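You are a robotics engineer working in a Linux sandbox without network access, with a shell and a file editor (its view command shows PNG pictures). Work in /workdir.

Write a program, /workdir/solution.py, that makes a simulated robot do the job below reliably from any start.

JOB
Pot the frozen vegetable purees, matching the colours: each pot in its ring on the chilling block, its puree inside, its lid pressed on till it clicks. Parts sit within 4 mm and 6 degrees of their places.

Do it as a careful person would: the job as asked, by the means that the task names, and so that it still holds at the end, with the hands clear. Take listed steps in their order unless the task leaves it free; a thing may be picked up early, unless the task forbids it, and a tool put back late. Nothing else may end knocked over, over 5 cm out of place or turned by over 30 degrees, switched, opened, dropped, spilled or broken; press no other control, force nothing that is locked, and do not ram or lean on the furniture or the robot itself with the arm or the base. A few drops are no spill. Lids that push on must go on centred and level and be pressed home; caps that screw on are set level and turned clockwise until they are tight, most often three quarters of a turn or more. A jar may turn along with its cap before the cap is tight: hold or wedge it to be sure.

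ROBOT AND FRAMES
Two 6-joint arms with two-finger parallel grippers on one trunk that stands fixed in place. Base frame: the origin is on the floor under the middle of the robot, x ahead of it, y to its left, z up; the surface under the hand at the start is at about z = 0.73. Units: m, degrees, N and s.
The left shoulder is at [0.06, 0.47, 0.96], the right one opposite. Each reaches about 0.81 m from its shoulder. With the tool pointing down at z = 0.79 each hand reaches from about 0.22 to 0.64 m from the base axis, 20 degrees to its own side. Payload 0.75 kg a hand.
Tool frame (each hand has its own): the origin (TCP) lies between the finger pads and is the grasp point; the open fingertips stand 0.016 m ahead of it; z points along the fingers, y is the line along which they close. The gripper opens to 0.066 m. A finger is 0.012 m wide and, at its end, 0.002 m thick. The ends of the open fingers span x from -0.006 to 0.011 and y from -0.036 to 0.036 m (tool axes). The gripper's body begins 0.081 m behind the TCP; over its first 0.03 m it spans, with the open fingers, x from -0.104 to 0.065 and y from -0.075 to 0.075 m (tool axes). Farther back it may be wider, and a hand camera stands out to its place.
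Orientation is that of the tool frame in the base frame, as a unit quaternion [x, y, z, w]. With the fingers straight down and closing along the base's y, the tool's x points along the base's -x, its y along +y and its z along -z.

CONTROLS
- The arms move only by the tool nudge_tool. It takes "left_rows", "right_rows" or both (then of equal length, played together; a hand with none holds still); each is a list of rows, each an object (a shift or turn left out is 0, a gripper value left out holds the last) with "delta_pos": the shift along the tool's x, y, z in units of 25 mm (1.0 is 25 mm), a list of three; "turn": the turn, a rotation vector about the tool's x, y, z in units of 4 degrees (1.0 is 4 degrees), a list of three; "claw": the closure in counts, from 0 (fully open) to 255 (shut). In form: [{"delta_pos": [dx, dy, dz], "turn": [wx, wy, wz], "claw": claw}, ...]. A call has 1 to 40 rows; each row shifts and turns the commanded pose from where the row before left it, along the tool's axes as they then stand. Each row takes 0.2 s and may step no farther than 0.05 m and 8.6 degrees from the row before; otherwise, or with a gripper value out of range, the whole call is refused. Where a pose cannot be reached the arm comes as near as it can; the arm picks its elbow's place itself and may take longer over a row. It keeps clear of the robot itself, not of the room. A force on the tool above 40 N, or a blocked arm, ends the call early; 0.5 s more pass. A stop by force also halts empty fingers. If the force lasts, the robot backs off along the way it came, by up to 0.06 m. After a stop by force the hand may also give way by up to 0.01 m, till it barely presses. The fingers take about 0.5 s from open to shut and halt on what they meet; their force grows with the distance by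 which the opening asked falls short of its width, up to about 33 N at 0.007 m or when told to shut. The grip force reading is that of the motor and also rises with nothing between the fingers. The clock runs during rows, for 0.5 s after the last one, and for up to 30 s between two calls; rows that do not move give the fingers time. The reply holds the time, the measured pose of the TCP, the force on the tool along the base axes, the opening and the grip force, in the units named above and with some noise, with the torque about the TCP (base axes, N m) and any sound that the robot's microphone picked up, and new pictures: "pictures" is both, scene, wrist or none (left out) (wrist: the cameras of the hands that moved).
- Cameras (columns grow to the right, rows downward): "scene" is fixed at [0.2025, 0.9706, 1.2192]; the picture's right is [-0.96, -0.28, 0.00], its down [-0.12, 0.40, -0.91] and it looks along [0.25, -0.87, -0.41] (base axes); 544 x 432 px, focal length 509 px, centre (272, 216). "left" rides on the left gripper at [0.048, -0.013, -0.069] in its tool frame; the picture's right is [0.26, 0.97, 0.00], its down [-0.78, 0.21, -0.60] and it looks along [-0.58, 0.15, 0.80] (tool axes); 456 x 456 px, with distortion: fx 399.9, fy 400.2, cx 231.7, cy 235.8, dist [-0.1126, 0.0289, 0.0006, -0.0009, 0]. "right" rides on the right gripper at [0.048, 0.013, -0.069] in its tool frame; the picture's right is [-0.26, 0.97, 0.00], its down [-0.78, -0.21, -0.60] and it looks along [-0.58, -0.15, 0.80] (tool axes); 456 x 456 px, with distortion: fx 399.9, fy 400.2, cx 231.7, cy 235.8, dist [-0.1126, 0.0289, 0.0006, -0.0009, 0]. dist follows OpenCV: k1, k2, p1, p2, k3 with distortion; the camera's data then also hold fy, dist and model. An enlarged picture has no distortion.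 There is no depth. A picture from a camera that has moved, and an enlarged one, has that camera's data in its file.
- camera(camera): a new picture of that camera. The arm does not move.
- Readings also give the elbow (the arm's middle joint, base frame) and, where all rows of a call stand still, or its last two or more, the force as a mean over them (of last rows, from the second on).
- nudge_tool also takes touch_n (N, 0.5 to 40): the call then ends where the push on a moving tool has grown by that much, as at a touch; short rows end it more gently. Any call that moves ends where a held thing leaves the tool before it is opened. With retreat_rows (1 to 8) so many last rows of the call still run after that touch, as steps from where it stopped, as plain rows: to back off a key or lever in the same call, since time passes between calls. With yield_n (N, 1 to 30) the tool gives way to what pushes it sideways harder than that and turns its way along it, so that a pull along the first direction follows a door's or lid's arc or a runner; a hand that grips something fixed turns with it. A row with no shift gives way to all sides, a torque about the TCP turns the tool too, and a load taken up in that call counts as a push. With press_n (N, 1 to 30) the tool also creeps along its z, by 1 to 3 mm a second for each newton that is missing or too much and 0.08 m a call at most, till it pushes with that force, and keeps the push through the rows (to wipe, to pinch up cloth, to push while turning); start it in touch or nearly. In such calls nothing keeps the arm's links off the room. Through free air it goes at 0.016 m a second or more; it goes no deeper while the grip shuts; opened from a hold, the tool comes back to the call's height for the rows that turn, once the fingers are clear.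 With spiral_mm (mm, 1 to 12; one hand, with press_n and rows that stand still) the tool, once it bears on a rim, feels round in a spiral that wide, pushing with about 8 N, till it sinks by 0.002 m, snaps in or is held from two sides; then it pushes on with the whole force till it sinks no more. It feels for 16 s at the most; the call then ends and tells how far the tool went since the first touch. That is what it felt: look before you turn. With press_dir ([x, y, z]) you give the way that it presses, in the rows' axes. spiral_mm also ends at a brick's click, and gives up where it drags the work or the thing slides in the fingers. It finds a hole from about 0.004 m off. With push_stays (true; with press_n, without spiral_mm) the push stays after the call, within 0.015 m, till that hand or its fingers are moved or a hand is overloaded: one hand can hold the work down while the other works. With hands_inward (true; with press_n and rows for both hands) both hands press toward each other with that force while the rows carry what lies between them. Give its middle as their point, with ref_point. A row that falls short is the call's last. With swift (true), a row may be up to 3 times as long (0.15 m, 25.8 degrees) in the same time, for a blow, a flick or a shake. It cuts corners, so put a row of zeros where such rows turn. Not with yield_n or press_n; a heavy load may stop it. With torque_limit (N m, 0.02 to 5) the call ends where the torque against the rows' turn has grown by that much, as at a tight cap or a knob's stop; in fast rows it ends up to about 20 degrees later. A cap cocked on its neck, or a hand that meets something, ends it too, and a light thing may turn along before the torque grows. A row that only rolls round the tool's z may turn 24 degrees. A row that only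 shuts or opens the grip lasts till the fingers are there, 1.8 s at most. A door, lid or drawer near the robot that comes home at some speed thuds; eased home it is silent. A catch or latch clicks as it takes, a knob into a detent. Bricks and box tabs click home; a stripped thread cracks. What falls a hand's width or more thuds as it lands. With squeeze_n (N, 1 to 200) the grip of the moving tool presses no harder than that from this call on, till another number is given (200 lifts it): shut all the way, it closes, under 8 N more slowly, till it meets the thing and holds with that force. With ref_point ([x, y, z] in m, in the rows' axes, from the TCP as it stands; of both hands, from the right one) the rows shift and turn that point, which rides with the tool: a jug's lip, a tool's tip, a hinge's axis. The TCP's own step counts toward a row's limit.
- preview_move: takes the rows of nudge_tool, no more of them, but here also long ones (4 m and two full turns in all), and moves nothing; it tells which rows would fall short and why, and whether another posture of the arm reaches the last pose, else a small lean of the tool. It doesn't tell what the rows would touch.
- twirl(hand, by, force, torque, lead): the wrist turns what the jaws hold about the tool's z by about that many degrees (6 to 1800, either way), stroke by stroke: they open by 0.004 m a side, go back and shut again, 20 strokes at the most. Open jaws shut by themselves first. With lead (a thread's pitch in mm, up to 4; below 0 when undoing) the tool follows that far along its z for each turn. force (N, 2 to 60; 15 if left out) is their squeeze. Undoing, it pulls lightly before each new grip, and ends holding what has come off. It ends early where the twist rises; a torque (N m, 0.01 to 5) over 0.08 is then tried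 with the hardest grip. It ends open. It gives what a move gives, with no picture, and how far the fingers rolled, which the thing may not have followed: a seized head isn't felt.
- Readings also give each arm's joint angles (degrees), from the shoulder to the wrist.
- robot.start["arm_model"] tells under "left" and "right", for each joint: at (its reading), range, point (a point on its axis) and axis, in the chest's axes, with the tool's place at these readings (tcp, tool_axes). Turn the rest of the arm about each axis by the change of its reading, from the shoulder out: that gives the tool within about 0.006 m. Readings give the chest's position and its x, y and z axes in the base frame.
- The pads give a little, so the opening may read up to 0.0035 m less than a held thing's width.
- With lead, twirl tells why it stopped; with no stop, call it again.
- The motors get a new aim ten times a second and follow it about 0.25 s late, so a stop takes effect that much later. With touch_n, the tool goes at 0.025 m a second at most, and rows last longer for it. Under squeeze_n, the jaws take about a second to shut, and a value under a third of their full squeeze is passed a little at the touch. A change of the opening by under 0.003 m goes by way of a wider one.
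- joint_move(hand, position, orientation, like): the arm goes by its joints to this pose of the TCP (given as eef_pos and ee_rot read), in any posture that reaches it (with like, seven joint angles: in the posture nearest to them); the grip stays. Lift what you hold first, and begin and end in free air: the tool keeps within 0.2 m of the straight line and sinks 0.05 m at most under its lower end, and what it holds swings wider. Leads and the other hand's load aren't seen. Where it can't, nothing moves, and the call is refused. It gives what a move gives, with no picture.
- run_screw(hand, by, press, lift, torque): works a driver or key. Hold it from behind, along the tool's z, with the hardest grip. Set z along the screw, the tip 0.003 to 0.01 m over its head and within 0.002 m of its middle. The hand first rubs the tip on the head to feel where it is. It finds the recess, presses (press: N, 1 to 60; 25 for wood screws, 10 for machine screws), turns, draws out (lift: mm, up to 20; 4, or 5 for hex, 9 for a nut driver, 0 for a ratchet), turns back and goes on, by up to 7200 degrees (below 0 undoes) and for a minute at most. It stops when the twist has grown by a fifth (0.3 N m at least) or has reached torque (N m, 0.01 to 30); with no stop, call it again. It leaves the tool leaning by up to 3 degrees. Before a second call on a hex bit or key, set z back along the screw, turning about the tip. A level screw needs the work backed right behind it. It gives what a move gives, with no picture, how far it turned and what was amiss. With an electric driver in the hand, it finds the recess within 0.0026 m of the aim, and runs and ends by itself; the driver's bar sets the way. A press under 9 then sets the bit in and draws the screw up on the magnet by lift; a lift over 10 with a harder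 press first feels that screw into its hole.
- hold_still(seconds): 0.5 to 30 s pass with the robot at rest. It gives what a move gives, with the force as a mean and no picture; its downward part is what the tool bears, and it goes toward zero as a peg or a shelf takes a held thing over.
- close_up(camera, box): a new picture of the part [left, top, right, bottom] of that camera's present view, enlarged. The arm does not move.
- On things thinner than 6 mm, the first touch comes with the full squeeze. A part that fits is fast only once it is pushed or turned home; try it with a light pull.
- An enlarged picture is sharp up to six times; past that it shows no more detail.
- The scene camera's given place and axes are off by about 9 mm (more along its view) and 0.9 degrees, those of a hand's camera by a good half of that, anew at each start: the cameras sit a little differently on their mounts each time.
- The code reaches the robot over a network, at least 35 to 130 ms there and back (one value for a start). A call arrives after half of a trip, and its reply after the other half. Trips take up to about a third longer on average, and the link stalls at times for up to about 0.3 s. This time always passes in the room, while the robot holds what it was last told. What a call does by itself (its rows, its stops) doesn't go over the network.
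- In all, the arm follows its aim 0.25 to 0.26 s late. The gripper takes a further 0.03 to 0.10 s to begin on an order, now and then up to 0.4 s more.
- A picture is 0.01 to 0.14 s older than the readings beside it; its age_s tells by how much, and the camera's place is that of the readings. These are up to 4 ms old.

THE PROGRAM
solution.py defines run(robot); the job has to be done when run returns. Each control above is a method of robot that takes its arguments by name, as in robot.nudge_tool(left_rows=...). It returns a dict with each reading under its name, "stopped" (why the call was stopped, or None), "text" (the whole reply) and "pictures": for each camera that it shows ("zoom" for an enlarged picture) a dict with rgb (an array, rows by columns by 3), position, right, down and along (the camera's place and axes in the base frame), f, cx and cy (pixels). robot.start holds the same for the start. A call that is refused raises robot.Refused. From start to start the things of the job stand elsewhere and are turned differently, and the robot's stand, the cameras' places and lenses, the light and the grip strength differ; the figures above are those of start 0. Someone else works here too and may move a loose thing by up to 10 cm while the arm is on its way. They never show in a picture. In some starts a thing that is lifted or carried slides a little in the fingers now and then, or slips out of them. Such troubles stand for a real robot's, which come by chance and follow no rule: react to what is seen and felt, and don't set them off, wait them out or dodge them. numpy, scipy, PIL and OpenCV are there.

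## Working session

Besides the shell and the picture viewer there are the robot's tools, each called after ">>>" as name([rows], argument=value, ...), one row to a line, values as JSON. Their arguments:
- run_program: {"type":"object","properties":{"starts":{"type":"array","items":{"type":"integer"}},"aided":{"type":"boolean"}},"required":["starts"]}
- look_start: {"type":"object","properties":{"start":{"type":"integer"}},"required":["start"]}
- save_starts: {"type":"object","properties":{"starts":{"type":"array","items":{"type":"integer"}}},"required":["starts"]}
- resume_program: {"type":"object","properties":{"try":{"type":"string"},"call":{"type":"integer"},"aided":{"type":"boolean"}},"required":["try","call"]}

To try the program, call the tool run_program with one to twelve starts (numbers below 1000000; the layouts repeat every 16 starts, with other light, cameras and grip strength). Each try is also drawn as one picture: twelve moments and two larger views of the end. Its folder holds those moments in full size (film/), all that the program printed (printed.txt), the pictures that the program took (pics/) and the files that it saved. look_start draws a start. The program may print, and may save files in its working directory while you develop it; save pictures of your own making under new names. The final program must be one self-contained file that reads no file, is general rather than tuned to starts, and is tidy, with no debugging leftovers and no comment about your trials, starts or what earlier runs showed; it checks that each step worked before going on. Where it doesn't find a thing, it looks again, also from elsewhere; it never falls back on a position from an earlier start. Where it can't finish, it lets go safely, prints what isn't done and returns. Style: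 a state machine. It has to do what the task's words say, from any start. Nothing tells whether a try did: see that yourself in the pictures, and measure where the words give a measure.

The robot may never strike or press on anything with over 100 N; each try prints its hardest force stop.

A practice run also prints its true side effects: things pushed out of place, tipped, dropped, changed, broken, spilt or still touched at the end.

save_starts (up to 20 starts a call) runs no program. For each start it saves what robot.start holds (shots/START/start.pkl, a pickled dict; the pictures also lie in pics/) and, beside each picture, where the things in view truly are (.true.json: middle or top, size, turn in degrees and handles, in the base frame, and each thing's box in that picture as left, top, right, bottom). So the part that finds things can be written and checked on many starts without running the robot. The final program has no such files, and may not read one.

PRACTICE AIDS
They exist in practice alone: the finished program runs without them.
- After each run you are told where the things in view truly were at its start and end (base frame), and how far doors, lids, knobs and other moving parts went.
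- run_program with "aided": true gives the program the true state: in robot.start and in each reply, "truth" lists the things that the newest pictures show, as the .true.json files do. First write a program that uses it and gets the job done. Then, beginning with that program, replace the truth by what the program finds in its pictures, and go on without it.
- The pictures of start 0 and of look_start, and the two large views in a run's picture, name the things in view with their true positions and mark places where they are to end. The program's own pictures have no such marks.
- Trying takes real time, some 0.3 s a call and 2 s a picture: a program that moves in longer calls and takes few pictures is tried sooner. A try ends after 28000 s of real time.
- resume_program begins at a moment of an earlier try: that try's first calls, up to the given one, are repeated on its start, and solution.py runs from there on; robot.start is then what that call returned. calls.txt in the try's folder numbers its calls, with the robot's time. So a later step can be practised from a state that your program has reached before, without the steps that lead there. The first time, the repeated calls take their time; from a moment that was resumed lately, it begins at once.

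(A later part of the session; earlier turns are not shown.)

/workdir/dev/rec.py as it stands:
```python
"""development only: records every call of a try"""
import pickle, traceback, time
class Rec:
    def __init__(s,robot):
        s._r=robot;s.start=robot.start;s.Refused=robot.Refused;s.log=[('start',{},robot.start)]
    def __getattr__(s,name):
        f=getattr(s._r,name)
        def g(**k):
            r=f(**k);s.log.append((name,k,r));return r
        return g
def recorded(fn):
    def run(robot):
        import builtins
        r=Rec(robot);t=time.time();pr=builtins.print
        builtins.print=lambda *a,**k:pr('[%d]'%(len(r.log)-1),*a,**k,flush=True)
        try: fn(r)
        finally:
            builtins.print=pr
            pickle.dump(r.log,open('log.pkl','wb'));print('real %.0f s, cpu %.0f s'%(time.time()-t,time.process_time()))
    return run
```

View /workdir/v/a.png

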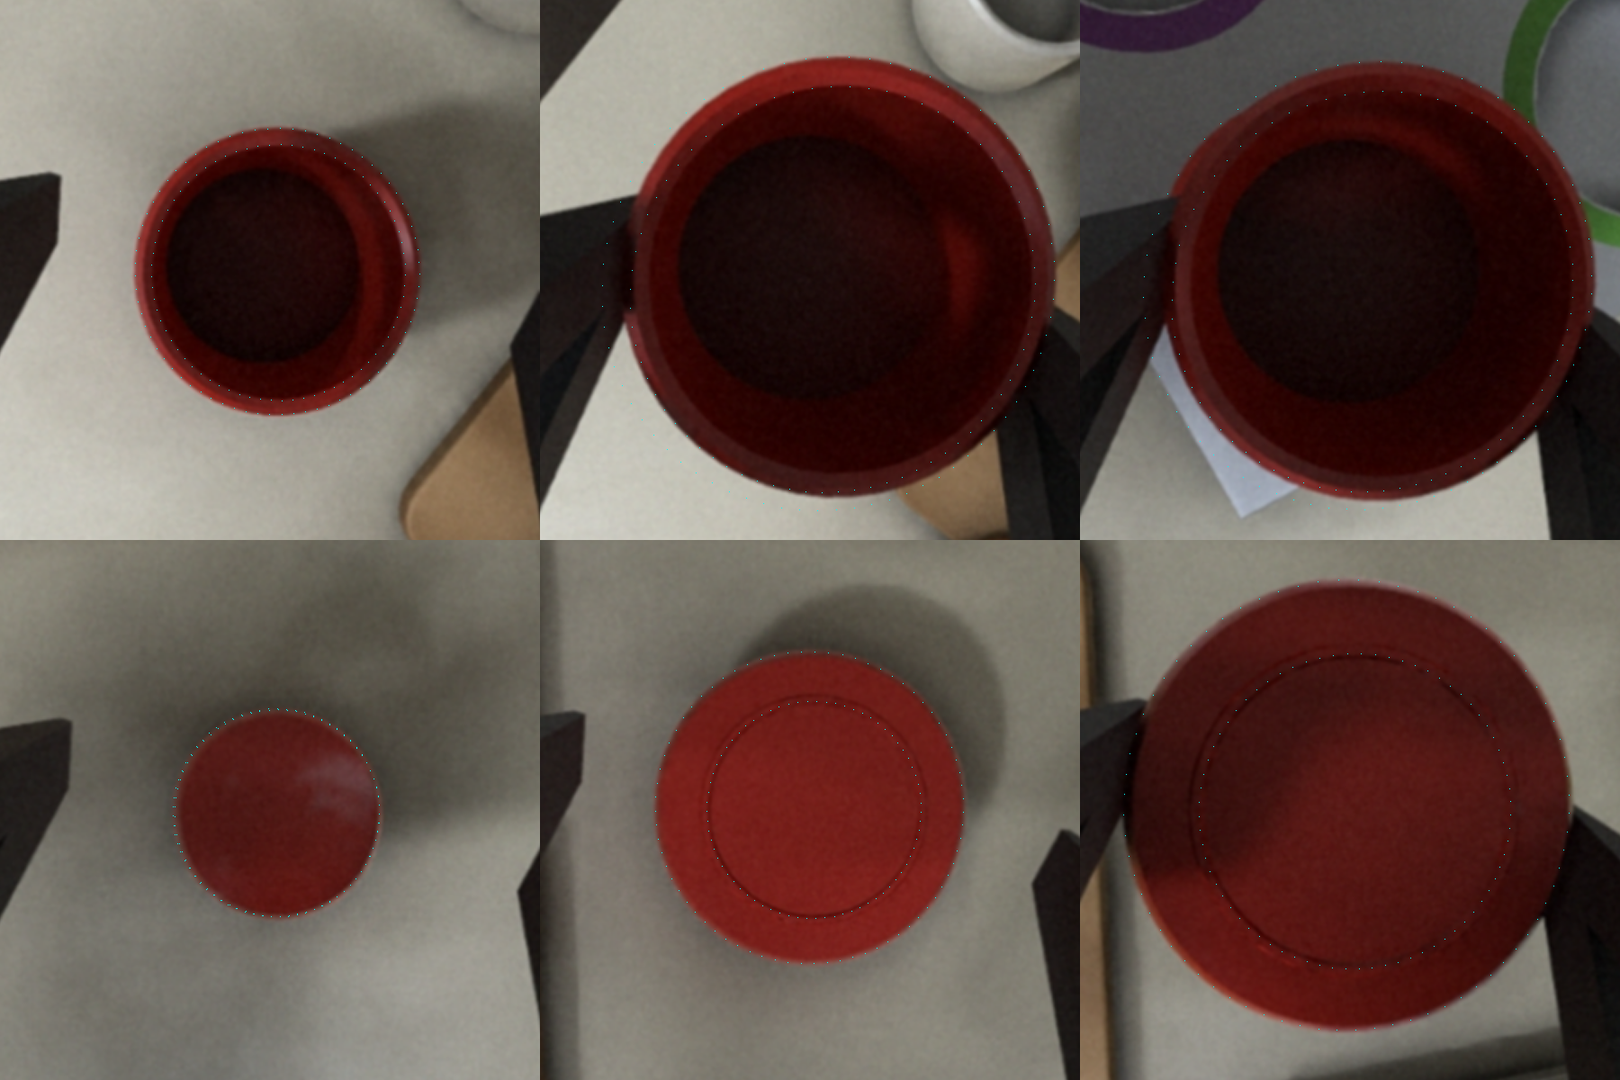

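```bash
cd /workdir && ls -la . src dev && cat build.sh && cat src/a_base.py
```

```text
.:
total 96
drwxr-xr-x 10 agent agent  4096 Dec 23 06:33 .
drwxr-xr-x 22 root  root   4096 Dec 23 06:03 ..
drwxr-xr-x  2 agent agent  4096 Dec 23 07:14 __pycache__
-rwxr-xr-x  1 agent agent   369 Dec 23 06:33 build.sh
drwxr-xr-x  3 agent agent  4096 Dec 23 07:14 dev
-rw-r--r--  1 agent agent   596 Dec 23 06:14 m.py
-rw-r--r--  1 agent agent   371 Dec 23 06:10 mos.py
drwxr-xr-x  2 agent agent  4096 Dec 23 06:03 pics
drwxr-xr-x 20 agent agent  4096 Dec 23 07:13 runs
drwxr-xr-x 18 agent agent  4096 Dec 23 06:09 shots
-rw-r--r--  1 agent agent 37390 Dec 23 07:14 solution.py
drwxr-xr-x  2 agent agent  4096 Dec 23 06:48 src
drwxr-xr-x  3 agent agent  4096 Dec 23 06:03 start0
-rw-r--r--  1 agent agent   759 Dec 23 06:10 tab.py
drwxr-xr-x  2 agent agent  4096 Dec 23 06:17 v

dev:
total 2840
drwxr-xr-x  3 agent agent    4096 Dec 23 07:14 .
drwxr-xr-x 10 agent agent    4096 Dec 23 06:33 ..
drwxr-xr-x  2 agent agent    4096 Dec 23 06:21 __pycache__
-rw-r--r--  1 agent agent    3271 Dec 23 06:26 blk.py
-rw-r--r--  1 agent agent    2068 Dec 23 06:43 cover.py
-rw-r--r--  1 agent agent    1195 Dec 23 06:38 dyn.py
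-rw-r--r--  1 agent agent     388 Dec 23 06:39 dyn2.py
-rw-r--r--  1 agent agent    1039 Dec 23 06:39 dyn3.py
-rw-r--r--  1 agent agent    1653 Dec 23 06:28 emod.py
-rw-r--r--  1 agent agent    1722 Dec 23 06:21 exp.py
-rw-r--r--  1 agent agent    4110 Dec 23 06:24 fing.py
-rw-r--r--  1 agent agent     980 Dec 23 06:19 fric.py
-rw-r--r--  1 agent agent    1066 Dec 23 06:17 hand.py
-rw-r--r--  1 agent agent    1764 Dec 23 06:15 kin.py
-rw-r--r--  1 agent agent   37390 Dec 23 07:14 lib.py
-rw-r--r--  1 agent agent    5445 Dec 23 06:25 mounts.pkl
-rw-r--r--  1 agent agent    2331 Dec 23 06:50 off.py
-rw-r--r--  1 agent agent    3636 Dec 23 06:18 pnp.py
-rw-r--r--  1 agent agent    6614 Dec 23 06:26 poses0.pkl
-rw-r--r--  1 agent agent     765 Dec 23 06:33 rec.py
-rw-r--r--  1 agent agent 2719963 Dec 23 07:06 rows.pkl
-rw-r--r--  1 agent agent    1312 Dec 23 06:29 stiff.py
-rw-r--r--  1 agent agent    1071 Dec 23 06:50 t_blk.py
-rw-r--r--  1 agent agent     459 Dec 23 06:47 t_cam.py
-rw-r--r--  1 agent agent    1238 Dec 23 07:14 t_hand.py
-rw-r--r--  1 agent agent     699 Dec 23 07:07 t_map.py
-rw-r--r--  1 agent agent    1299 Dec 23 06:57 t_parts.py
-rw-r--r--  1 agent agent    1488 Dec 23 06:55 t_shape.py
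-rw-r--r--  1 agent agent    1682 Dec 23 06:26 x0.pkl
-rw-r--r--  1 agent agent     980 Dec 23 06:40 x_dyn.py
-rw-r--r--  1 agent agent    5311 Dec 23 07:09 x_grasp.py
-rw-r--r--  1 agent agent    1244 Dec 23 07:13 x_prev.py
-rw-r--r--  1 agent agent     611 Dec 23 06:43 x_survey.py

src:
total 52
drwxr-xr-x  2 agent agent  4096 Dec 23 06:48 .
drwxr-xr-x 10 agent agent  4096 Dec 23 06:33 ..
-rw-r--r--  1 agent agent  8649 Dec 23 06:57 a_base.py
-rw-r--r--  1 agent agent 10340 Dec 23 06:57 b_view.py
-rw-r--r--  1 agent agent 10639 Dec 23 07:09 c_scene.py
-rw-r--r--  1 agent agent  7762 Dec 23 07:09 d_hand.py
#!/bin/bash
# build.sh            -> final file;  build.sh dev [extra.py] -> with recording (and another run())
cd /workdir; cat src/[a-z]_*.py > dev/lib.py
cp dev/lib.py solution.py
if [ "$1" = dev ]; then
  [ -n "$2" ] && cat "$2" >> solution.py
  cat dev/rec.py | sed 1d >> solution.py; echo "run = recorded(run)" >> solution.py
fi
python3 -m py_compile solution.py
"""Pots six frozen purees: each pot in its ring, its puree inside, its lid pressed on.

The hands work leaning outward with their cameras on top, so that each camera looks down between
its fingers. Every part is found and measured as a solid of revolution fitted to picture edges.
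A part that no single arm can both fetch and deliver is set down between the arms and taken anew.
Units are metres and radians; poses are (position, rotation matrix) pairs in the base frame.
"""
from copy import copy
from dataclasses import dataclass, field, replace
from itertools import product

import cv2
import numpy as np
from scipy.optimize import linear_sum_assignment
from scipy.spatial.transform import Rotation

DEG = np.pi / 180
UP = np.array([0.0, 0.0, 1.0])

# ---------------------------------------------------------------- the work

TABLE_Z = 0.730
BOARD_Z = 0.739
BLOCK_Z = 0.750
WELL_FLOOR_Z = 0.736
BLOCK_HALF = np.array([0.125, 0.085])
RING_CENTRES = np.array([[x, y, 0.0] for y in (0.0421, -0.0421) for x in (0.0823, 0.0, -0.0823)])
RING_OUTER, RING_INNER = 0.0345, 0.0276
COLOURS = ("red", "green", "orange", "purple", "white", "yellow")  # in the instruction card's order
HUES = {"red": 0.0, "orange": 23.0, "yellow": 47.0, "green": 100.0, "purple": 288.0}


@dataclass(frozen=True)
class Shape:
    """A solid of revolution; heights count from its underside."""
    name: str
    radius: float
    height: float
    profile: tuple      # (radius, height) of the circles whose hull it is, from the bottom up
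    marks: tuple        # (radius, height) of further circles that show on its top
    grip_height: float  # where the lowest corner of the fingertips goes


POT_BORE, POT_FLOOR = 0.0226, 0.003
POT = Shape("pot", 0.0255, 0.044, ((0.0235, 0.0), (0.0255, 0.003), (0.0255, 0.0425), (0.0245, 0.044)),
            ((POT_BORE, 0.0435),), 0.028)
PUREE = Shape("puree", 0.0192, 0.031, ((0.017, 0.0), (0.0192, 0.005), (0.0192, 0.030), (0.0189, 0.031)), ((0.0189, 0.031),), 0.021)
LID = Shape("lid", 0.0287, 0.0155, ((0.0287, 0.0), (0.0287, 0.013), (0.027, 0.0155)), ((0.0196, 0.0155),), 0.005)
SHAPES = (POT, PUREE, LID)

# ---------------------------------------------------------------- the robot

SHOULDERS = {"left": np.array([0.06, 0.47, 0.96]), "right": np.array([0.06, -0.47, 0.96])}
UPPER_ARM, FOREARM, HAND_LENGTH, ELBOW_BEND = 0.3059, 0.300, 0.1998, 11.31 * DEG
FULL_OPENING = 0.066
# The edge of one finger as its camera sees it, in tool axes, with y counted from the pad.
FINGER_EDGE = np.array([[0.0144, 0.0171, -0.0189], [0.0075, 0.0016, 0.016], [0.0075, 0.0, 0.016],
                        [-0.0025, 0.0, 0.016], [-0.0185, 0.0044, -0.0289]])
FINGER_ROOT = np.array([[x, y, -0.050] for x in (0.028, -0.027) for y in (0.007, 0.028)])


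# ---------------------------------------------------------------- geometry

def unit(v):
    return v / np.linalg.norm(v, axis=-1, keepdims=True)


def rotation(vector):
    return cv2.Rodrigues(np.array(vector, float))[0]


def rotation_vector(matrix):
    return Rotation.from_matrix(matrix).as_rotvec()


def about_y(a):
    c, s = np.cos(a), np.sin(a)
    return np.array([[c, 0, s], [0, 1, 0], [-s, 0, c]])


def about_z(a):
    c, s = np.cos(a), np.sin(a)
    return np.array([[c, -s, 0], [s, c, 0], [0, 0, 1]])


def angle_between(a, b):
    return np.arctan2(np.linalg.norm(np.cross(a, b)), np.dot(a, b))


def swing(a, b):
    """The shortest rotation that takes direction a to direction b."""
    normal = np.cross(a, b)
    return rotation(normal / max(np.linalg.norm(normal), 1e-9) * angle_between(a, b))


def circle(radius, height=0.0, count=72):
    a = np.linspace(0, 2 * np.pi, count, endpoint=False)
    return np.column_stack([radius * np.cos(a), radius * np.sin(a), np.full(count, height)])


def flat_distance(a, b):
    return float(np.hypot(a[0] - b[0], a[1] - b[1]))


def leaning(heading, lean):
    """Tool axes for fingers that point down and, by `lean`, toward `heading`, with the camera on top."""
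    return about_z(heading) @ about_y(-lean) @ np.diag([1.0, -1.0, -1.0])


# ---------------------------------------------------------------- kinematics

def bearing(side, point):
    offset = point - SHOULDERS[side]
    return np.arctan2(offset[1], offset[0])


def chain(side, q):
    """The six joint axes, a point on each, and the tool's pose, at joint angles q."""
    waist = about_z(q[0])
    shoulder = SHOULDERS[side]
    elbow = shoulder + waist @ about_y(q[1] + ELBOW_BEND) @ UP * UPPER_ARM
    forearm = waist @ about_y(q[1] + q[2])
    wrist = elbow + forearm[:, 2] * FOREARM
    rolled = forearm @ about_z(q[3])
    tool = rolled @ about_y(q[4]) @ about_z(q[5])
    axes = np.array([UP, waist[:, 1], waist[:, 1], forearm[:, 2], rolled[:, 1], tool[:, 2]])
    return axes, np.array([shoulder, shoulder, elbow, wrist, wrist, wrist]), (wrist + HAND_LENGTH * tool[:, 2], tool)


def forward(side, q):
    return chain(side, q)[2]


def jacobian(side, q):
    axes, points, (tcp, _) = chain(side, q)
    return np.vstack([np.cross(axes, tcp - points).T, axes.T])


def arm_angles(out, up):
    """Shoulder and elbow angles that put the wrist so far out from and above the shoulder."""
    bend = np.arccos(np.clip((out ** 2 + up ** 2 - UPPER_ARM ** 2 - FOREARM ** 2) / (2 * UPPER_ARM * FOREARM), -1, 1))
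    rise = np.arctan2(out, up) - np.arctan2(FOREARM * np.sin(bend), UPPER_ARM + FOREARM * np.cos(bend))
    return rise - ELBOW_BEND, bend + ELBOW_BEND


def inverse(side, pose):
    """Joint angles for a pose; beyond reach, the arm is stretched toward it."""
    position, tool = pose
    wrist = position - HAND_LENGTH * tool[:, 2] - SHOULDERS[side]
    waist = np.arctan2(wrist[1], wrist[0])
    shoulder, elbow = arm_angles(np.hypot(wrist[0], wrist[1]), wrist[2])
    m = (about_z(waist) @ about_y(shoulder + elbow)).T @ tool
    return np.array([waist, shoulder, elbow, np.arctan2(m[1, 2], m[0, 2]),
                     np.arccos(np.clip(m[2, 2], -1, 1)), np.arctan2(m[2, 1], -m[2, 0])])


class Calibration:
    """Running estimate of where the block stands and of how both arms' readings differ from the truth.

    Each arm's error is linear in joint offsets, joint sag, and offsets of its hand and its base.
    """
    TERMS = 22
    UNMODELLED = np.diag(np.r_[[0.0004] * 3, [0.15 * DEG] * 3, [1e-6] * 3] ** 2)

    def __init__(self):
        self.state = np.zeros(2 * self.TERMS + 3)
        self.spread = np.eye(len(self.state))

    @property
    def block(self):
        return self.state[-3:]

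    def release_block(self, guess):
        """Forgets the block's place and starts again from a rough (x, y, yaw)."""
        self.state[-3:] = guess
        self.spread[-3:], self.spread[:, -3:] = 0, 0
        self.spread[-3:, -3:] = np.diag([0.03 ** 2, 0.03 ** 2, (10 * DEG) ** 2])

    def sensitivity(self, side, reading):
        """The map from the state to the hand's shift, the hand's turn and the block's place."""
        position, tool = reading
        joints = jacobian(side, inverse(side, reading))
        eye, zero = np.eye(3), np.zeros((3, 3))
        terms = np.hstack([joints * [0.012, 0.012, 0.012, 0.035, 0.035, 0.035], (joints * joints[2])[:, 1:5] * 0.02,
                           np.vstack([tool * 0.002, zero]), np.vstack([zero, tool * 0.015]),
                           np.vstack([eye * 0.003, zero]),
                           np.vstack([np.cross(eye, position - SHOULDERS[side]).T, eye]) * 0.006])
        matrix = np.zeros((9, len(self.state)))
        first = 0 if side == "left" else self.TERMS
        matrix[:6, first:first + self.TERMS] = terms
        matrix[6:, -3:] = eye
        return matrix

    def expect(self, side, reading):
        matrix = self.sensitivity(side, reading)
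        return matrix @ self.state, matrix @ self.spread @ matrix.T + self.UNMODELLED

    def absorb(self, side, reading, fitted, fitted_spread):
        """Takes in a picture's fit that began from `expect`."""
        expected, spread = self.expect(side, reading)
        gain = np.linalg.solve(spread, self.sensitivity(side, reading) @ self.spread).T
        self.state = self.state + gain @ (fitted - expected)
        self.spread = self.spread - gain @ (spread - fitted_spread) @ gain.T

    def true_pose(self, side, reading):
        error = self.sensitivity(side, reading) @ self.state
        return reading[0] + error[:3], rotation(error[3:6]) @ reading[1]

    def reading_for(self, side, pose):
        reading = pose
        for _ in range(3):
            error = self.sensitivity(side, reading) @ self.state
            reading = pose[0] - error[:3], rotation(-error[3:6]) @ pose[1]
        return reading
```

```bash
cd /workdir && cat src/b_view.py && cat src/c_scene.py
```

```text
# ---------------------------------------------------------------- pictures

class Lens:
    """Turns one camera's pictures into pinhole pictures."""
    MARGIN = 20

    def __init__(self, picture):
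        height, width = picture["rgb"].shape[:2]
        given = np.array([[picture["f"], 0, picture["cx"]], [0, picture.get("fy", picture["f"]), picture["cy"]], [0, 0, 1]])
        self.matrix = given + [[0, 0, self.MARGIN], [0, 0, self.MARGIN], [0, 0, 0]]
        size = (width + 2 * self.MARGIN, height + 2 * self.MARGIN)
        distortion = np.array(picture.get("dist", np.zeros(5)), float)
        self.maps = cv2.initUndistortRectifyMap(given, distortion, None, self.matrix, size, cv2.CV_32FC1)
        u, v = self.maps
        self.valid = ((u > 2) & (u < width - 3) & (v > 2) & (v < height - 3)).astype(np.uint8)

    def straighten(self, rgb):
        return cv2.remap(np.asarray(rgb, np.float32), *self.maps, cv2.INTER_LINEAR, borderMode=cv2.BORDER_REPLICATE)

    def pixels(self, points):
        """Pixels of points given in camera axes."""
        depth = np.maximum(points[..., 2:], 0.002)
        return points[..., :2] / depth * np.diag(self.matrix)[:2] + self.matrix[:2, 2]


def sample(image, pixels, interpolation=cv2.INTER_LINEAR):
    grid = np.asarray(pixels, np.float32)
    if grid.ndim == 2:
        return sample(image, grid[:, None], interpolation)[:, 0]
    return cv2.remap(image, grid, None, interpolation, borderMode=cv2.BORDER_CONSTANT)


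def opponent(rgb):
    """Brightness and two colour differences, the latter stressed since shadows hardly change them."""
    return cv2.transform(rgb, np.array([[0.33, 0.34, 0.33], [1.0, -1.0, 0.0], [0.5, 0.5, -1.0]], np.float32))


def finger_points(points, opening):
    """Points of one finger, for both fingers."""
    shifted = points + [0, opening / 2, 0]
    return shifted, shifted * [1, -1, 1]


class View:
    """A hand camera's picture, where it was taken from, and which of its pixels nothing hides."""

    def __init__(self, rgb, lens, mount, side, reading, pose, opening):
        self.lens, self.mount, self.side, self.reading, self.opening = lens, mount, side, reading, opening
        self.rgb = cv2.GaussianBlur(lens.straighten(rgb), (0, 0), 0.7)
        self.channels = opponent(self.rgb)
        self.set_pose(pose)
        self.clear = lens.valid.copy()
        for finger in finger_points(np.vstack([FINGER_EDGE, FINGER_ROOT]), opening):
            self.hide(finger @ pose[1].T + pose[0])
        steps = np.linalg.norm(self.channels[::3, 1:] - self.channels[::3, :-1], axis=2)
        self.grain = max(float(np.median(steps[self.clear[::3, 1:] > 0])), 0.5)

    def set_pose(self, pose):
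        self.pose = pose
        self.eye, self.axes = pose[0] + pose[1] @ self.mount[0], pose[1] @ self.mount[1]

    def pixels(self, points):
        return self.lens.pixels((points - self.eye) @ self.axes)

    def hide(self, points, margin=3):
        """Marks the convex body with these corners as being in the way."""
        ahead = points[(points - self.eye) @ self.axes[:, 2] > 0.002]
        if len(ahead) >= 3:
            hull = cv2.convexHull(np.clip(self.pixels(ahead), -2e4, 2e4).round().astype(np.int32))
            cv2.fillConvexPoly(self.clear, hull, 0)
            cv2.polylines(self.clear, [hull], True, 0, 2 * margin)

    def without(self, bodies):
        """A copy in which these convex bodies are hidden as well."""
        other = copy(self)
        other.clear = self.clear.copy()
        for points in bodies:
            other.hide(points)
        return other

    def shows(self, pixels):
        return sample(self.clear, pixels, cv2.INTER_NEAREST) > 0

    def colours(self, points):
        pixels = self.pixels(points)
        return sample(self.rgb, pixels)[self.shows(pixels)]

    def edges(self, pixels, normals, reach):
        """Offset along each normal of the clearest edge within `reach` pixels, and its strength in grains."""
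        offsets = np.arange(-reach - 1.0, reach + 1.01, 0.5)
        along = normals[:, ::-1] * [1, -1]
        line = pixels[:, None] + offsets[None, :, None] * normals[:, None]
        profile = sum(sample(self.channels, line + shift * along[:, None]) for shift in (-1.5, 0, 1.5)) / 3
        slope = np.linalg.norm(profile[:, 2:] - profile[:, :-2], axis=2)
        inner = slope[:, 1:-1]
        peaks = (inner >= slope[:, :-2]) & (inner > slope[:, 2:]) & self.shows(line[:, 2:-2])
        best = np.argmax(peaks * inner / (1 + (offsets[2:-2] / reach) ** 2), axis=1)
        rows = np.arange(len(best))
        before, top, after = slope[rows, best], slope[rows, best + 1], slope[rows, best + 2]
        found = offsets[best + 2] + 0.25 * (before - after) / np.minimum(before - 2 * top + after, -1e-6)
        return np.clip(found, -reach, reach), peaks[rows, best] * top / self.grain


@dataclass
class Fit:
    values: np.ndarray
    spread: np.ndarray
    support: dict   # per curve: the share of its visible points that lie on an edge
    seen: dict      # per curve: the share of its points that are visible


def fit_edges(views, curves, placement, prior, spread, reaches, start=None):
    """Adjusts parameters until a body's curves lie on picture edges.

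    `placement(view, values)` gives the body's (rotation, shift) into camera axes, and
    `curves(view, rotation, shift)` its visible curves by name, each as (points, tangents) in body axes.
    """
    values = np.array(prior if start is None else start, float)
    stiffness = np.linalg.inv(spread)
    steps = np.eye(len(values)) * 1e-5
    information, support, seen = stiffness, {}, {}

    def pixels_at(view, trial, points):
        turn, shift = placement(view, trial)
        return view.lens.pixels(points @ turn.T + shift)

    for reach in reaches:
        rows, gaps, weights, tally = [], [], [], {}
        for view in views:
            named = curves(view, *placement(view, values))
            names = np.concatenate([[name] * len(points) for name, (points, _) in named.items()])
            points, tangents = (np.vstack(part) for part in zip(*named.values()))
            pixels = pixels_at(view, values, points)
            visible = view.shows(pixels)
            on_edge = np.zeros(len(points), bool)
            if visible.any():
                points, tangents, pixels = points[visible], tangents[visible], pixels[visible]
                normals = unit(pixels_at(view, values, points + 1e-5 * tangents) - pixels + 1e-12)[:, ::-1] * [1, -1]
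                gap, strength = view.edges(pixels, normals, reach)
                rows.append(np.column_stack([((pixels_at(view, values + step, points) - pixels) * normals).sum(1) / 1e-5
                                             for step in steps]))
                gaps.append(gap)
                weights.append(strength ** 2 / (strength ** 2 + 4.0))
                on_edge[visible] = (strength > 1.5) & (np.abs(gap) < reach / 2)
            for name in named:
                mine = names == name
                tally[name] = tally.get(name, 0) + np.array([mine.sum(), visible[mine].sum(), on_edge[mine].sum()])
        support = {name: hits / max(shown, 1) for name, (_, shown, hits) in tally.items()}
        seen = {name: shown / max(total, 1) for name, (total, shown, _) in tally.items()}
        if not rows:
            break
        slope, gap, weight = np.vstack(rows), np.concatenate(gaps), np.concatenate(weights)
        change = np.zeros(len(values))
        for width in (0.5, 0.3, 0.2):
            trust = weight / (1 + ((gap - slope @ change) / max(width * reach, 0.5)) ** 2)
            information = stiffness + slope.T @ (slope * trust[:, None])
            change = np.linalg.solve(information, slope.T @ (trust * gap) + stiffness @ (prior - values))
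        values = values + change
    return Fit(values, np.linalg.inv(information), support, seen)


def polyline(corners, spacing):
    """Points and tangents along straight pieces, sparing the corners."""
    points, tangents = [], []
    for a, b in zip(corners[:-1], corners[1:]):
        count = int(np.linalg.norm(b - a) / spacing)
        points.append(a + np.outer((np.arange(count) + 0.5) / max(count, 1), b - a))
        tangents.append(np.tile(unit(b - a), (count, 1)))
    return np.vstack(points), np.vstack(tangents)


def round_curve(radius, height, count=72):
    points = circle(radius, height, count)
    return points, unit(np.cross(UP, points))


def locate_camera(views, given):
    """The camera's true mount, from the outline of the fingers in pictures taken at one opening."""
    fingers = [polyline(edge, 0.0012) for edge in finger_points(FINGER_EDGE, views[0].opening)]
    points, tangents = (np.vstack(part) for part in zip(*fingers))
    lens = views[0].lens
    bare = [copy(view) for view in views]
    for view in bare:
        view.clear = lens.valid
    pixels = lens.pixels((points - given[0]) @ given[1])
    outward = unit(lens.pixels((points + 1e-5 * tangents - given[0]) @ given[1]) - pixels)[:, ::-1] * [1, -1]
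    outward[len(points) // 2:] *= -1
    outward *= -np.sign(outward[len(points) // 2 - 1, 0])
    light = cv2.GaussianBlur(np.log(np.mean([view.rgb.max(2) for view in views], axis=0) + 15), (0, 0), 2)
    across, deep = np.arange(-0.016, 0.0161, 0.001), np.arange(-0.030, 0.0301, 0.002)
    best = (-np.inf, None)
    for depth in deep:
        shifts = np.array(list(product(across, across, [depth])))
        trial = lens.pixels(((points - given[0]) @ given[1])[None] - shifts[:, None])
        outside, inside = trial + 4 * outward, trial - 4 * outward
        shown = sample(lens.valid, outside, cv2.INTER_NEAREST) * sample(lens.valid, inside, cv2.INTER_NEAREST)
        score = (np.clip(sample(light, outside) - sample(light, inside), -0.6, 0.6) * shown).sum(1)
        if score.max() > best[0]:
            best = score.max(), given[1] @ shifts[score.argmax()]

    def placement(_, values):
        axes = rotation(values[3:]) @ given[1]
        return axes.T, -axes.T @ (given[0] + values[:3])

    fit = fit_edges(bare, lambda *_: {"fingers": (points, tangents)}, placement, np.zeros(6),
                    np.diag([0.01 ** 2] * 3 + [(0.3 * DEG) ** 2] * 3), (8, 5, 3, 2, 2), np.r_[best[1], 0, 0, 0])
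    return (given[0] + fit.values[:3], rotation(fit.values[3:]) @ given[1]), fit.support["fingers"]


# ---------------------------------------------------------------- the parts

@dataclass(eq=False)
class Part:
    shape: Shape
    middle: np.ndarray
    axis: np.ndarray = field(default_factory=UP.copy)
    colour: str = ""

    @property
    def name(self):
        return f"{self.colour} {self.shape.name}"

    @property
    def foot(self):
        return self.middle - self.axis * self.shape.height / 2

    @property
    def top(self):
        return self.middle + self.axis * self.shape.height / 2

    @property
    def tilt(self):
        return angle_between(self.axis, UP)

    def points(self, local):
        return local @ swing(UP, self.axis).T + self.foot

    def body(self, margin=0.0):
        radius = self.shape.radius + margin
        return self.points(np.vstack([circle(radius, -margin, 24), circle(radius, self.shape.height + margin, 24)]))

    def moved(self, pose):
        """The part as a frame with this pose carries it."""
        return replace(self, middle=pose[0] + pose[1] @ self.middle, axis=pose[1] @ self.axis)

    def relative_to(self, pose):
        return self.moved((-pose[1].T @ pose[0], pose[1].T))


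def shape_curves(shape, eye):
    """A shape's outline and the marks on its top, as seen from a place in its own frame."""
    distance, azimuth = np.hypot(eye[0], eye[1]), np.arctan2(eye[1], eye[0])
    corners = np.array([(0.0, 0.0), *shape.profile, (0.0, shape.profile[-1][1])])
    normals = np.diff(corners, axis=0)[:, ::-1] * [1, -1]
    out = circle(1.0) @ eye
    facing = (out[:, None] - corners[:-1, 0]) * normals[:, 0] + (eye[2] - corners[:-1, 1]) * normals[:, 1] > 0
    pieces = []
    for k, (radius, height) in enumerate(shape.profile):
        points, tangents = round_curve(radius, height)
        on_outline = facing[:, k] != facing[:, k + 1]
        pieces.append((points[on_outline], tangents[on_outline]))
    if distance > shape.radius:
        low, high = (f(height for radius, height in shape.profile if radius == shape.radius) for f in (min, max))
        steepness = distance / np.linalg.norm(eye)
        for sign in (1, -1):
            side = about_z(azimuth + sign * np.arccos(shape.radius / distance))[:, 0] * shape.radius
            pieces.append(polyline([side + UP * low, side + UP * high], 0.002 / steepness))
    curves = {"outline": tuple(np.vstack(part) for part in zip(*pieces))}
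    if eye[2] > shape.height + 0.2 * distance:
        curves["marks"] = tuple(np.vstack(part) for part in zip(*(round_curve(*mark) for mark in shape.marks)))
    return curves


@dataclass
class Sighting:
    part: Part
    fit: Fit

    @property
    def quality(self):
        """How convincingly the shape shows in the picture, from 0 to 1."""
        outline = self.fit.support["outline"]
        return (0.6 * outline + 0.4 * self.fit.support.get("marks", outline)) * min(1.0, 0.4 + self.fit.seen["outline"])


def fit_part(views, guess, shift_spread, tilt_spread, reaches):
    """The part near `guess` that best explains the pictures; `reaches` are lengths on the part."""
    frame = swing(UP, guess.axis)

    def part_at(values):
        return frame @ rotation([values[3], values[4], 0.0]), guess.middle + values[:3]

    def placement(view, values):
        turn, middle = part_at(values)
        return view.axes.T @ turn, view.axes.T @ (middle - turn[:, 2] * guess.shape.height / 2 - view.eye)

    scale = views[-1].lens.matrix[0, 0] / np.linalg.norm(guess.top - views[-1].eye)
    spread = np.diag(np.r_[np.broadcast_to(shift_spread, 3), tilt_spread, tilt_spread] ** 2)
    fit = fit_edges(views, lambda _, turn, shift: shape_curves(guess.shape, -turn.T @ shift), placement,
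                    np.zeros(5), spread, [max(2, round(reach * scale)) for reach in reaches])
    turn, middle = part_at(fit.values)
    return Sighting(replace(guess, middle=middle, axis=turn[:, 2]), fit)


def match_part(views, guess, shift_spread=0.006):
    """Fits a part whose top is roughly known: as it is guessed or, if that does poorly, tipped in any direction."""
    best = fit_part(views, guess, shift_spread, 1.5 * DEG, (0.0015, 0.001, 0.001, 0.0005))
    if best.quality > 0.93:
        return best
    to_beat = best.quality + 0.06
    for direction in circle(1.0, count=6):
        axis = swing(UP, guess.axis) @ rotation(direction * 13 * DEG) @ UP
        tipped = replace(guess, middle=guess.top - axis * guess.shape.height / 2, axis=axis)
        trial = fit_part(views, tipped, shift_spread, 6 * DEG, (0.003, 0.002, 0.0015, 0.001, 0.001, 0.0005))
        if trial.quality > to_beat:
            best, to_beat = trial, trial.quality
    return best


def tint(colours):
    """Hue in degrees and saturation of the more vivid of these pixels; glare and shade count little."""
    chroma = colours.max(1) - colours.min(1)
    vividness = chroma / (colours.max(1) + 25)
    mean = colours[vividness >= np.quantile(vividness, 0.6)].mean(0)
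    hue, saturation, _ = cv2.cvtColor(mean.astype(np.float32)[None, None], cv2.COLOR_RGB2HSV)[0, 0]
    return float(hue), float(saturation)


def colour_costs(colours):
    """How badly each of COLOURS suits these pixels."""
    hue, saturation = tint(colours)
    costs = []
    for colour in COLOURS:
        if colour == "white":
            warmth = np.cos((hue - 40) * DEG) > 0.7
            costs.append((max(saturation - 0.2 * warmth, 0) / 0.12) ** 2)
        else:
            miss = (hue - HUES[colour] + 180) % 360 - 180
            width, least = (30, 0.3) if colour in ("green", "purple") else (9, 0.55)
            costs.append((miss / width) ** 2 + (max(least - saturation, 0) / 0.15) ** 2)
    return np.minimum(costs, 25)


def skin(view, part):
    """Colours of the pixels that show the part."""
    shape = part.shape
    radii = (shape.radius - 0.0015, POT_BORE - 0.002) if shape is POT else shape.radius * np.array([0.3, 0.6, 0.8, 0.9])
    return view.colours(part.points(np.vstack([circle(radius, shape.height, 36) for radius in radii])))


class Plan:
    """A picture redrawn as a level plane seen from above, for finding circles."""
    PIXEL = 0.001

    def __init__(self, view, height):
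        drop = view.eye[2] - height
        reach = min(0.04 + 0.75 * drop, 0.3)
        self.height = height
        self.corner = (view.eye + view.axes[:, 2] * drop / max(-view.axes[2, 2], 0.5))[:2] - reach
        count = int(2 * reach / self.PIXEL)
        pixels = view.pixels(self.places(np.moveaxis(np.indices((count, count)), 0, -1)))
        self.shown = cv2.erode(view.shows(pixels).astype(np.float32), np.ones((5, 5)))
        image = cv2.GaussianBlur(sample(view.channels, pixels), (0, 0), 0.8)
        along_x, along_y = (cv2.Sobel(image, cv2.CV_32F, *order, scale=0.125) for order in ((0, 1), (1, 0)))
        weight = self.shown / ((along_x ** 2 + along_y ** 2).sum(2) + (1.5 * view.grain) ** 2)
        self.field = (along_x ** 2 - along_y ** 2).sum(2) * weight, 2 * (along_x * along_y).sum(2) * weight

    def places(self, cells):
        flat = self.corner + cells * self.PIXEL
        return np.concatenate([flat, np.full(flat.shape[:-1] + (1,), self.height)], axis=-1)

    def circles(self, radius, width=0.001):
        """For each cell, how well edges follow a circle around it, from -1 to 1."""
        half = int((radius + 3 * width) / self.PIXEL)
        x, y = (np.indices((2 * half + 1,) * 2) - half) * self.PIXEL
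        ring = np.exp(-0.5 * ((np.hypot(x, y) - radius) / width) ** 2).astype(np.float32)
        ring /= ring.sum()
        double = 2 * np.arctan2(y, x)
        match = sum(cv2.filter2D(part, -1, ring * wave(double).astype(np.float32), borderType=cv2.BORDER_CONSTANT)
                    for part, wave in zip(self.field, (np.cos, np.sin)))
        return match / np.maximum(cv2.filter2D(self.shown, -1, ring, borderType=cv2.BORDER_CONSTANT), 0.7)

    def peaks(self, score, least, apart):
        crest = cv2.dilate(score, np.ones((2 * int(apart / self.PIXEL) + 1,) * 2))
        return self.places(np.argwhere((score >= crest) & (score > least)))


def spot_parts(view, shapes=SHAPES):
    """Everything in a picture that looks like a standing or leaning part."""
    plan = Plan(view, 0.765)
    sightings = []
    for shape in shapes:
        top_z = (TABLE_Z + BOARD_Z) / 2 + shape.height
        scale = (view.eye[2] - plan.height) / (view.eye[2] - top_z)
        score = plan.circles(shape.radius * scale, 0.0012)
        for place in plan.peaks(score, 0.3, 0.015):
            top = view.eye + (place - view.eye) / scale
            sighting = match_part([view], Part(shape, top - UP * shape.height / 2))
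            colours = skin(view, sighting.part)
            if len(colours) > 20:
                sighting.costs = colour_costs(colours); sighting.tint = tint(colours); sighting.score = score[tuple(np.round((place[:2] - plan.corner) / plan.PIXEL).astype(int))]
                sightings.append(sighting)
    return sightings


# ---------------------------------------------------------------- the block

def on_block(block, points):
    return points @ about_z(block[2]).T + [block[0], block[1], BLOCK_Z]


def spot_block(view):
    """A rough (x, y, yaw) of the block in this picture, and how well its six rings show."""
    plan = Plan(view, BLOCK_Z)
    rings = cv2.dilate(plan.circles(RING_OUTER, 0.0015) + plan.circles(RING_INNER, 0.0015), np.ones((5, 5)))[::2, ::2]
    padded, count = np.pad(rings, 50), len(rings)
    best = (-np.inf, None)
    for yaw in np.arange(0, 180, 1.5) * DEG:
        cells = 50 + np.round(RING_CENTRES @ about_z(yaw).T / (2 * plan.PIXEL)).astype(int)
        total = sum(padded[i:i + count, j:j + count] for i, j, _ in cells) / 12
        if total.max() > best[0]:
            best = total.max(), np.r_[plan.places(2 * np.array(np.unravel_index(total.argmax(), total.shape)))[:2], yaw]
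    return best[1], best[0]


def fit_block(view, expected, spread, reaches, start=None):
    """Fits the error of the hand's reading and the block's place, as Calibration orders them."""
    rings = [(points + centre, tangents) for centre in RING_CENTRES
             for points, tangents in (round_curve(RING_OUTER, 0.0, 36), round_curve(RING_INNER, 0.0, 36))]
    curves = {"rings": tuple(np.vstack(part) for part in zip(*rings))}

    def placement(_, values):
        position, tool = view.reading[0] + values[:3], rotation(values[3:6]) @ view.reading[1]
        eye, axes = position + tool @ view.mount[0], tool @ view.mount[1]
        return axes.T @ about_z(values[8]), axes.T @ (on_block(values[6:], np.zeros(3)) - eye)

    return fit_edges([view], lambda *_: curves, placement, expected, spread, reaches, start)
```

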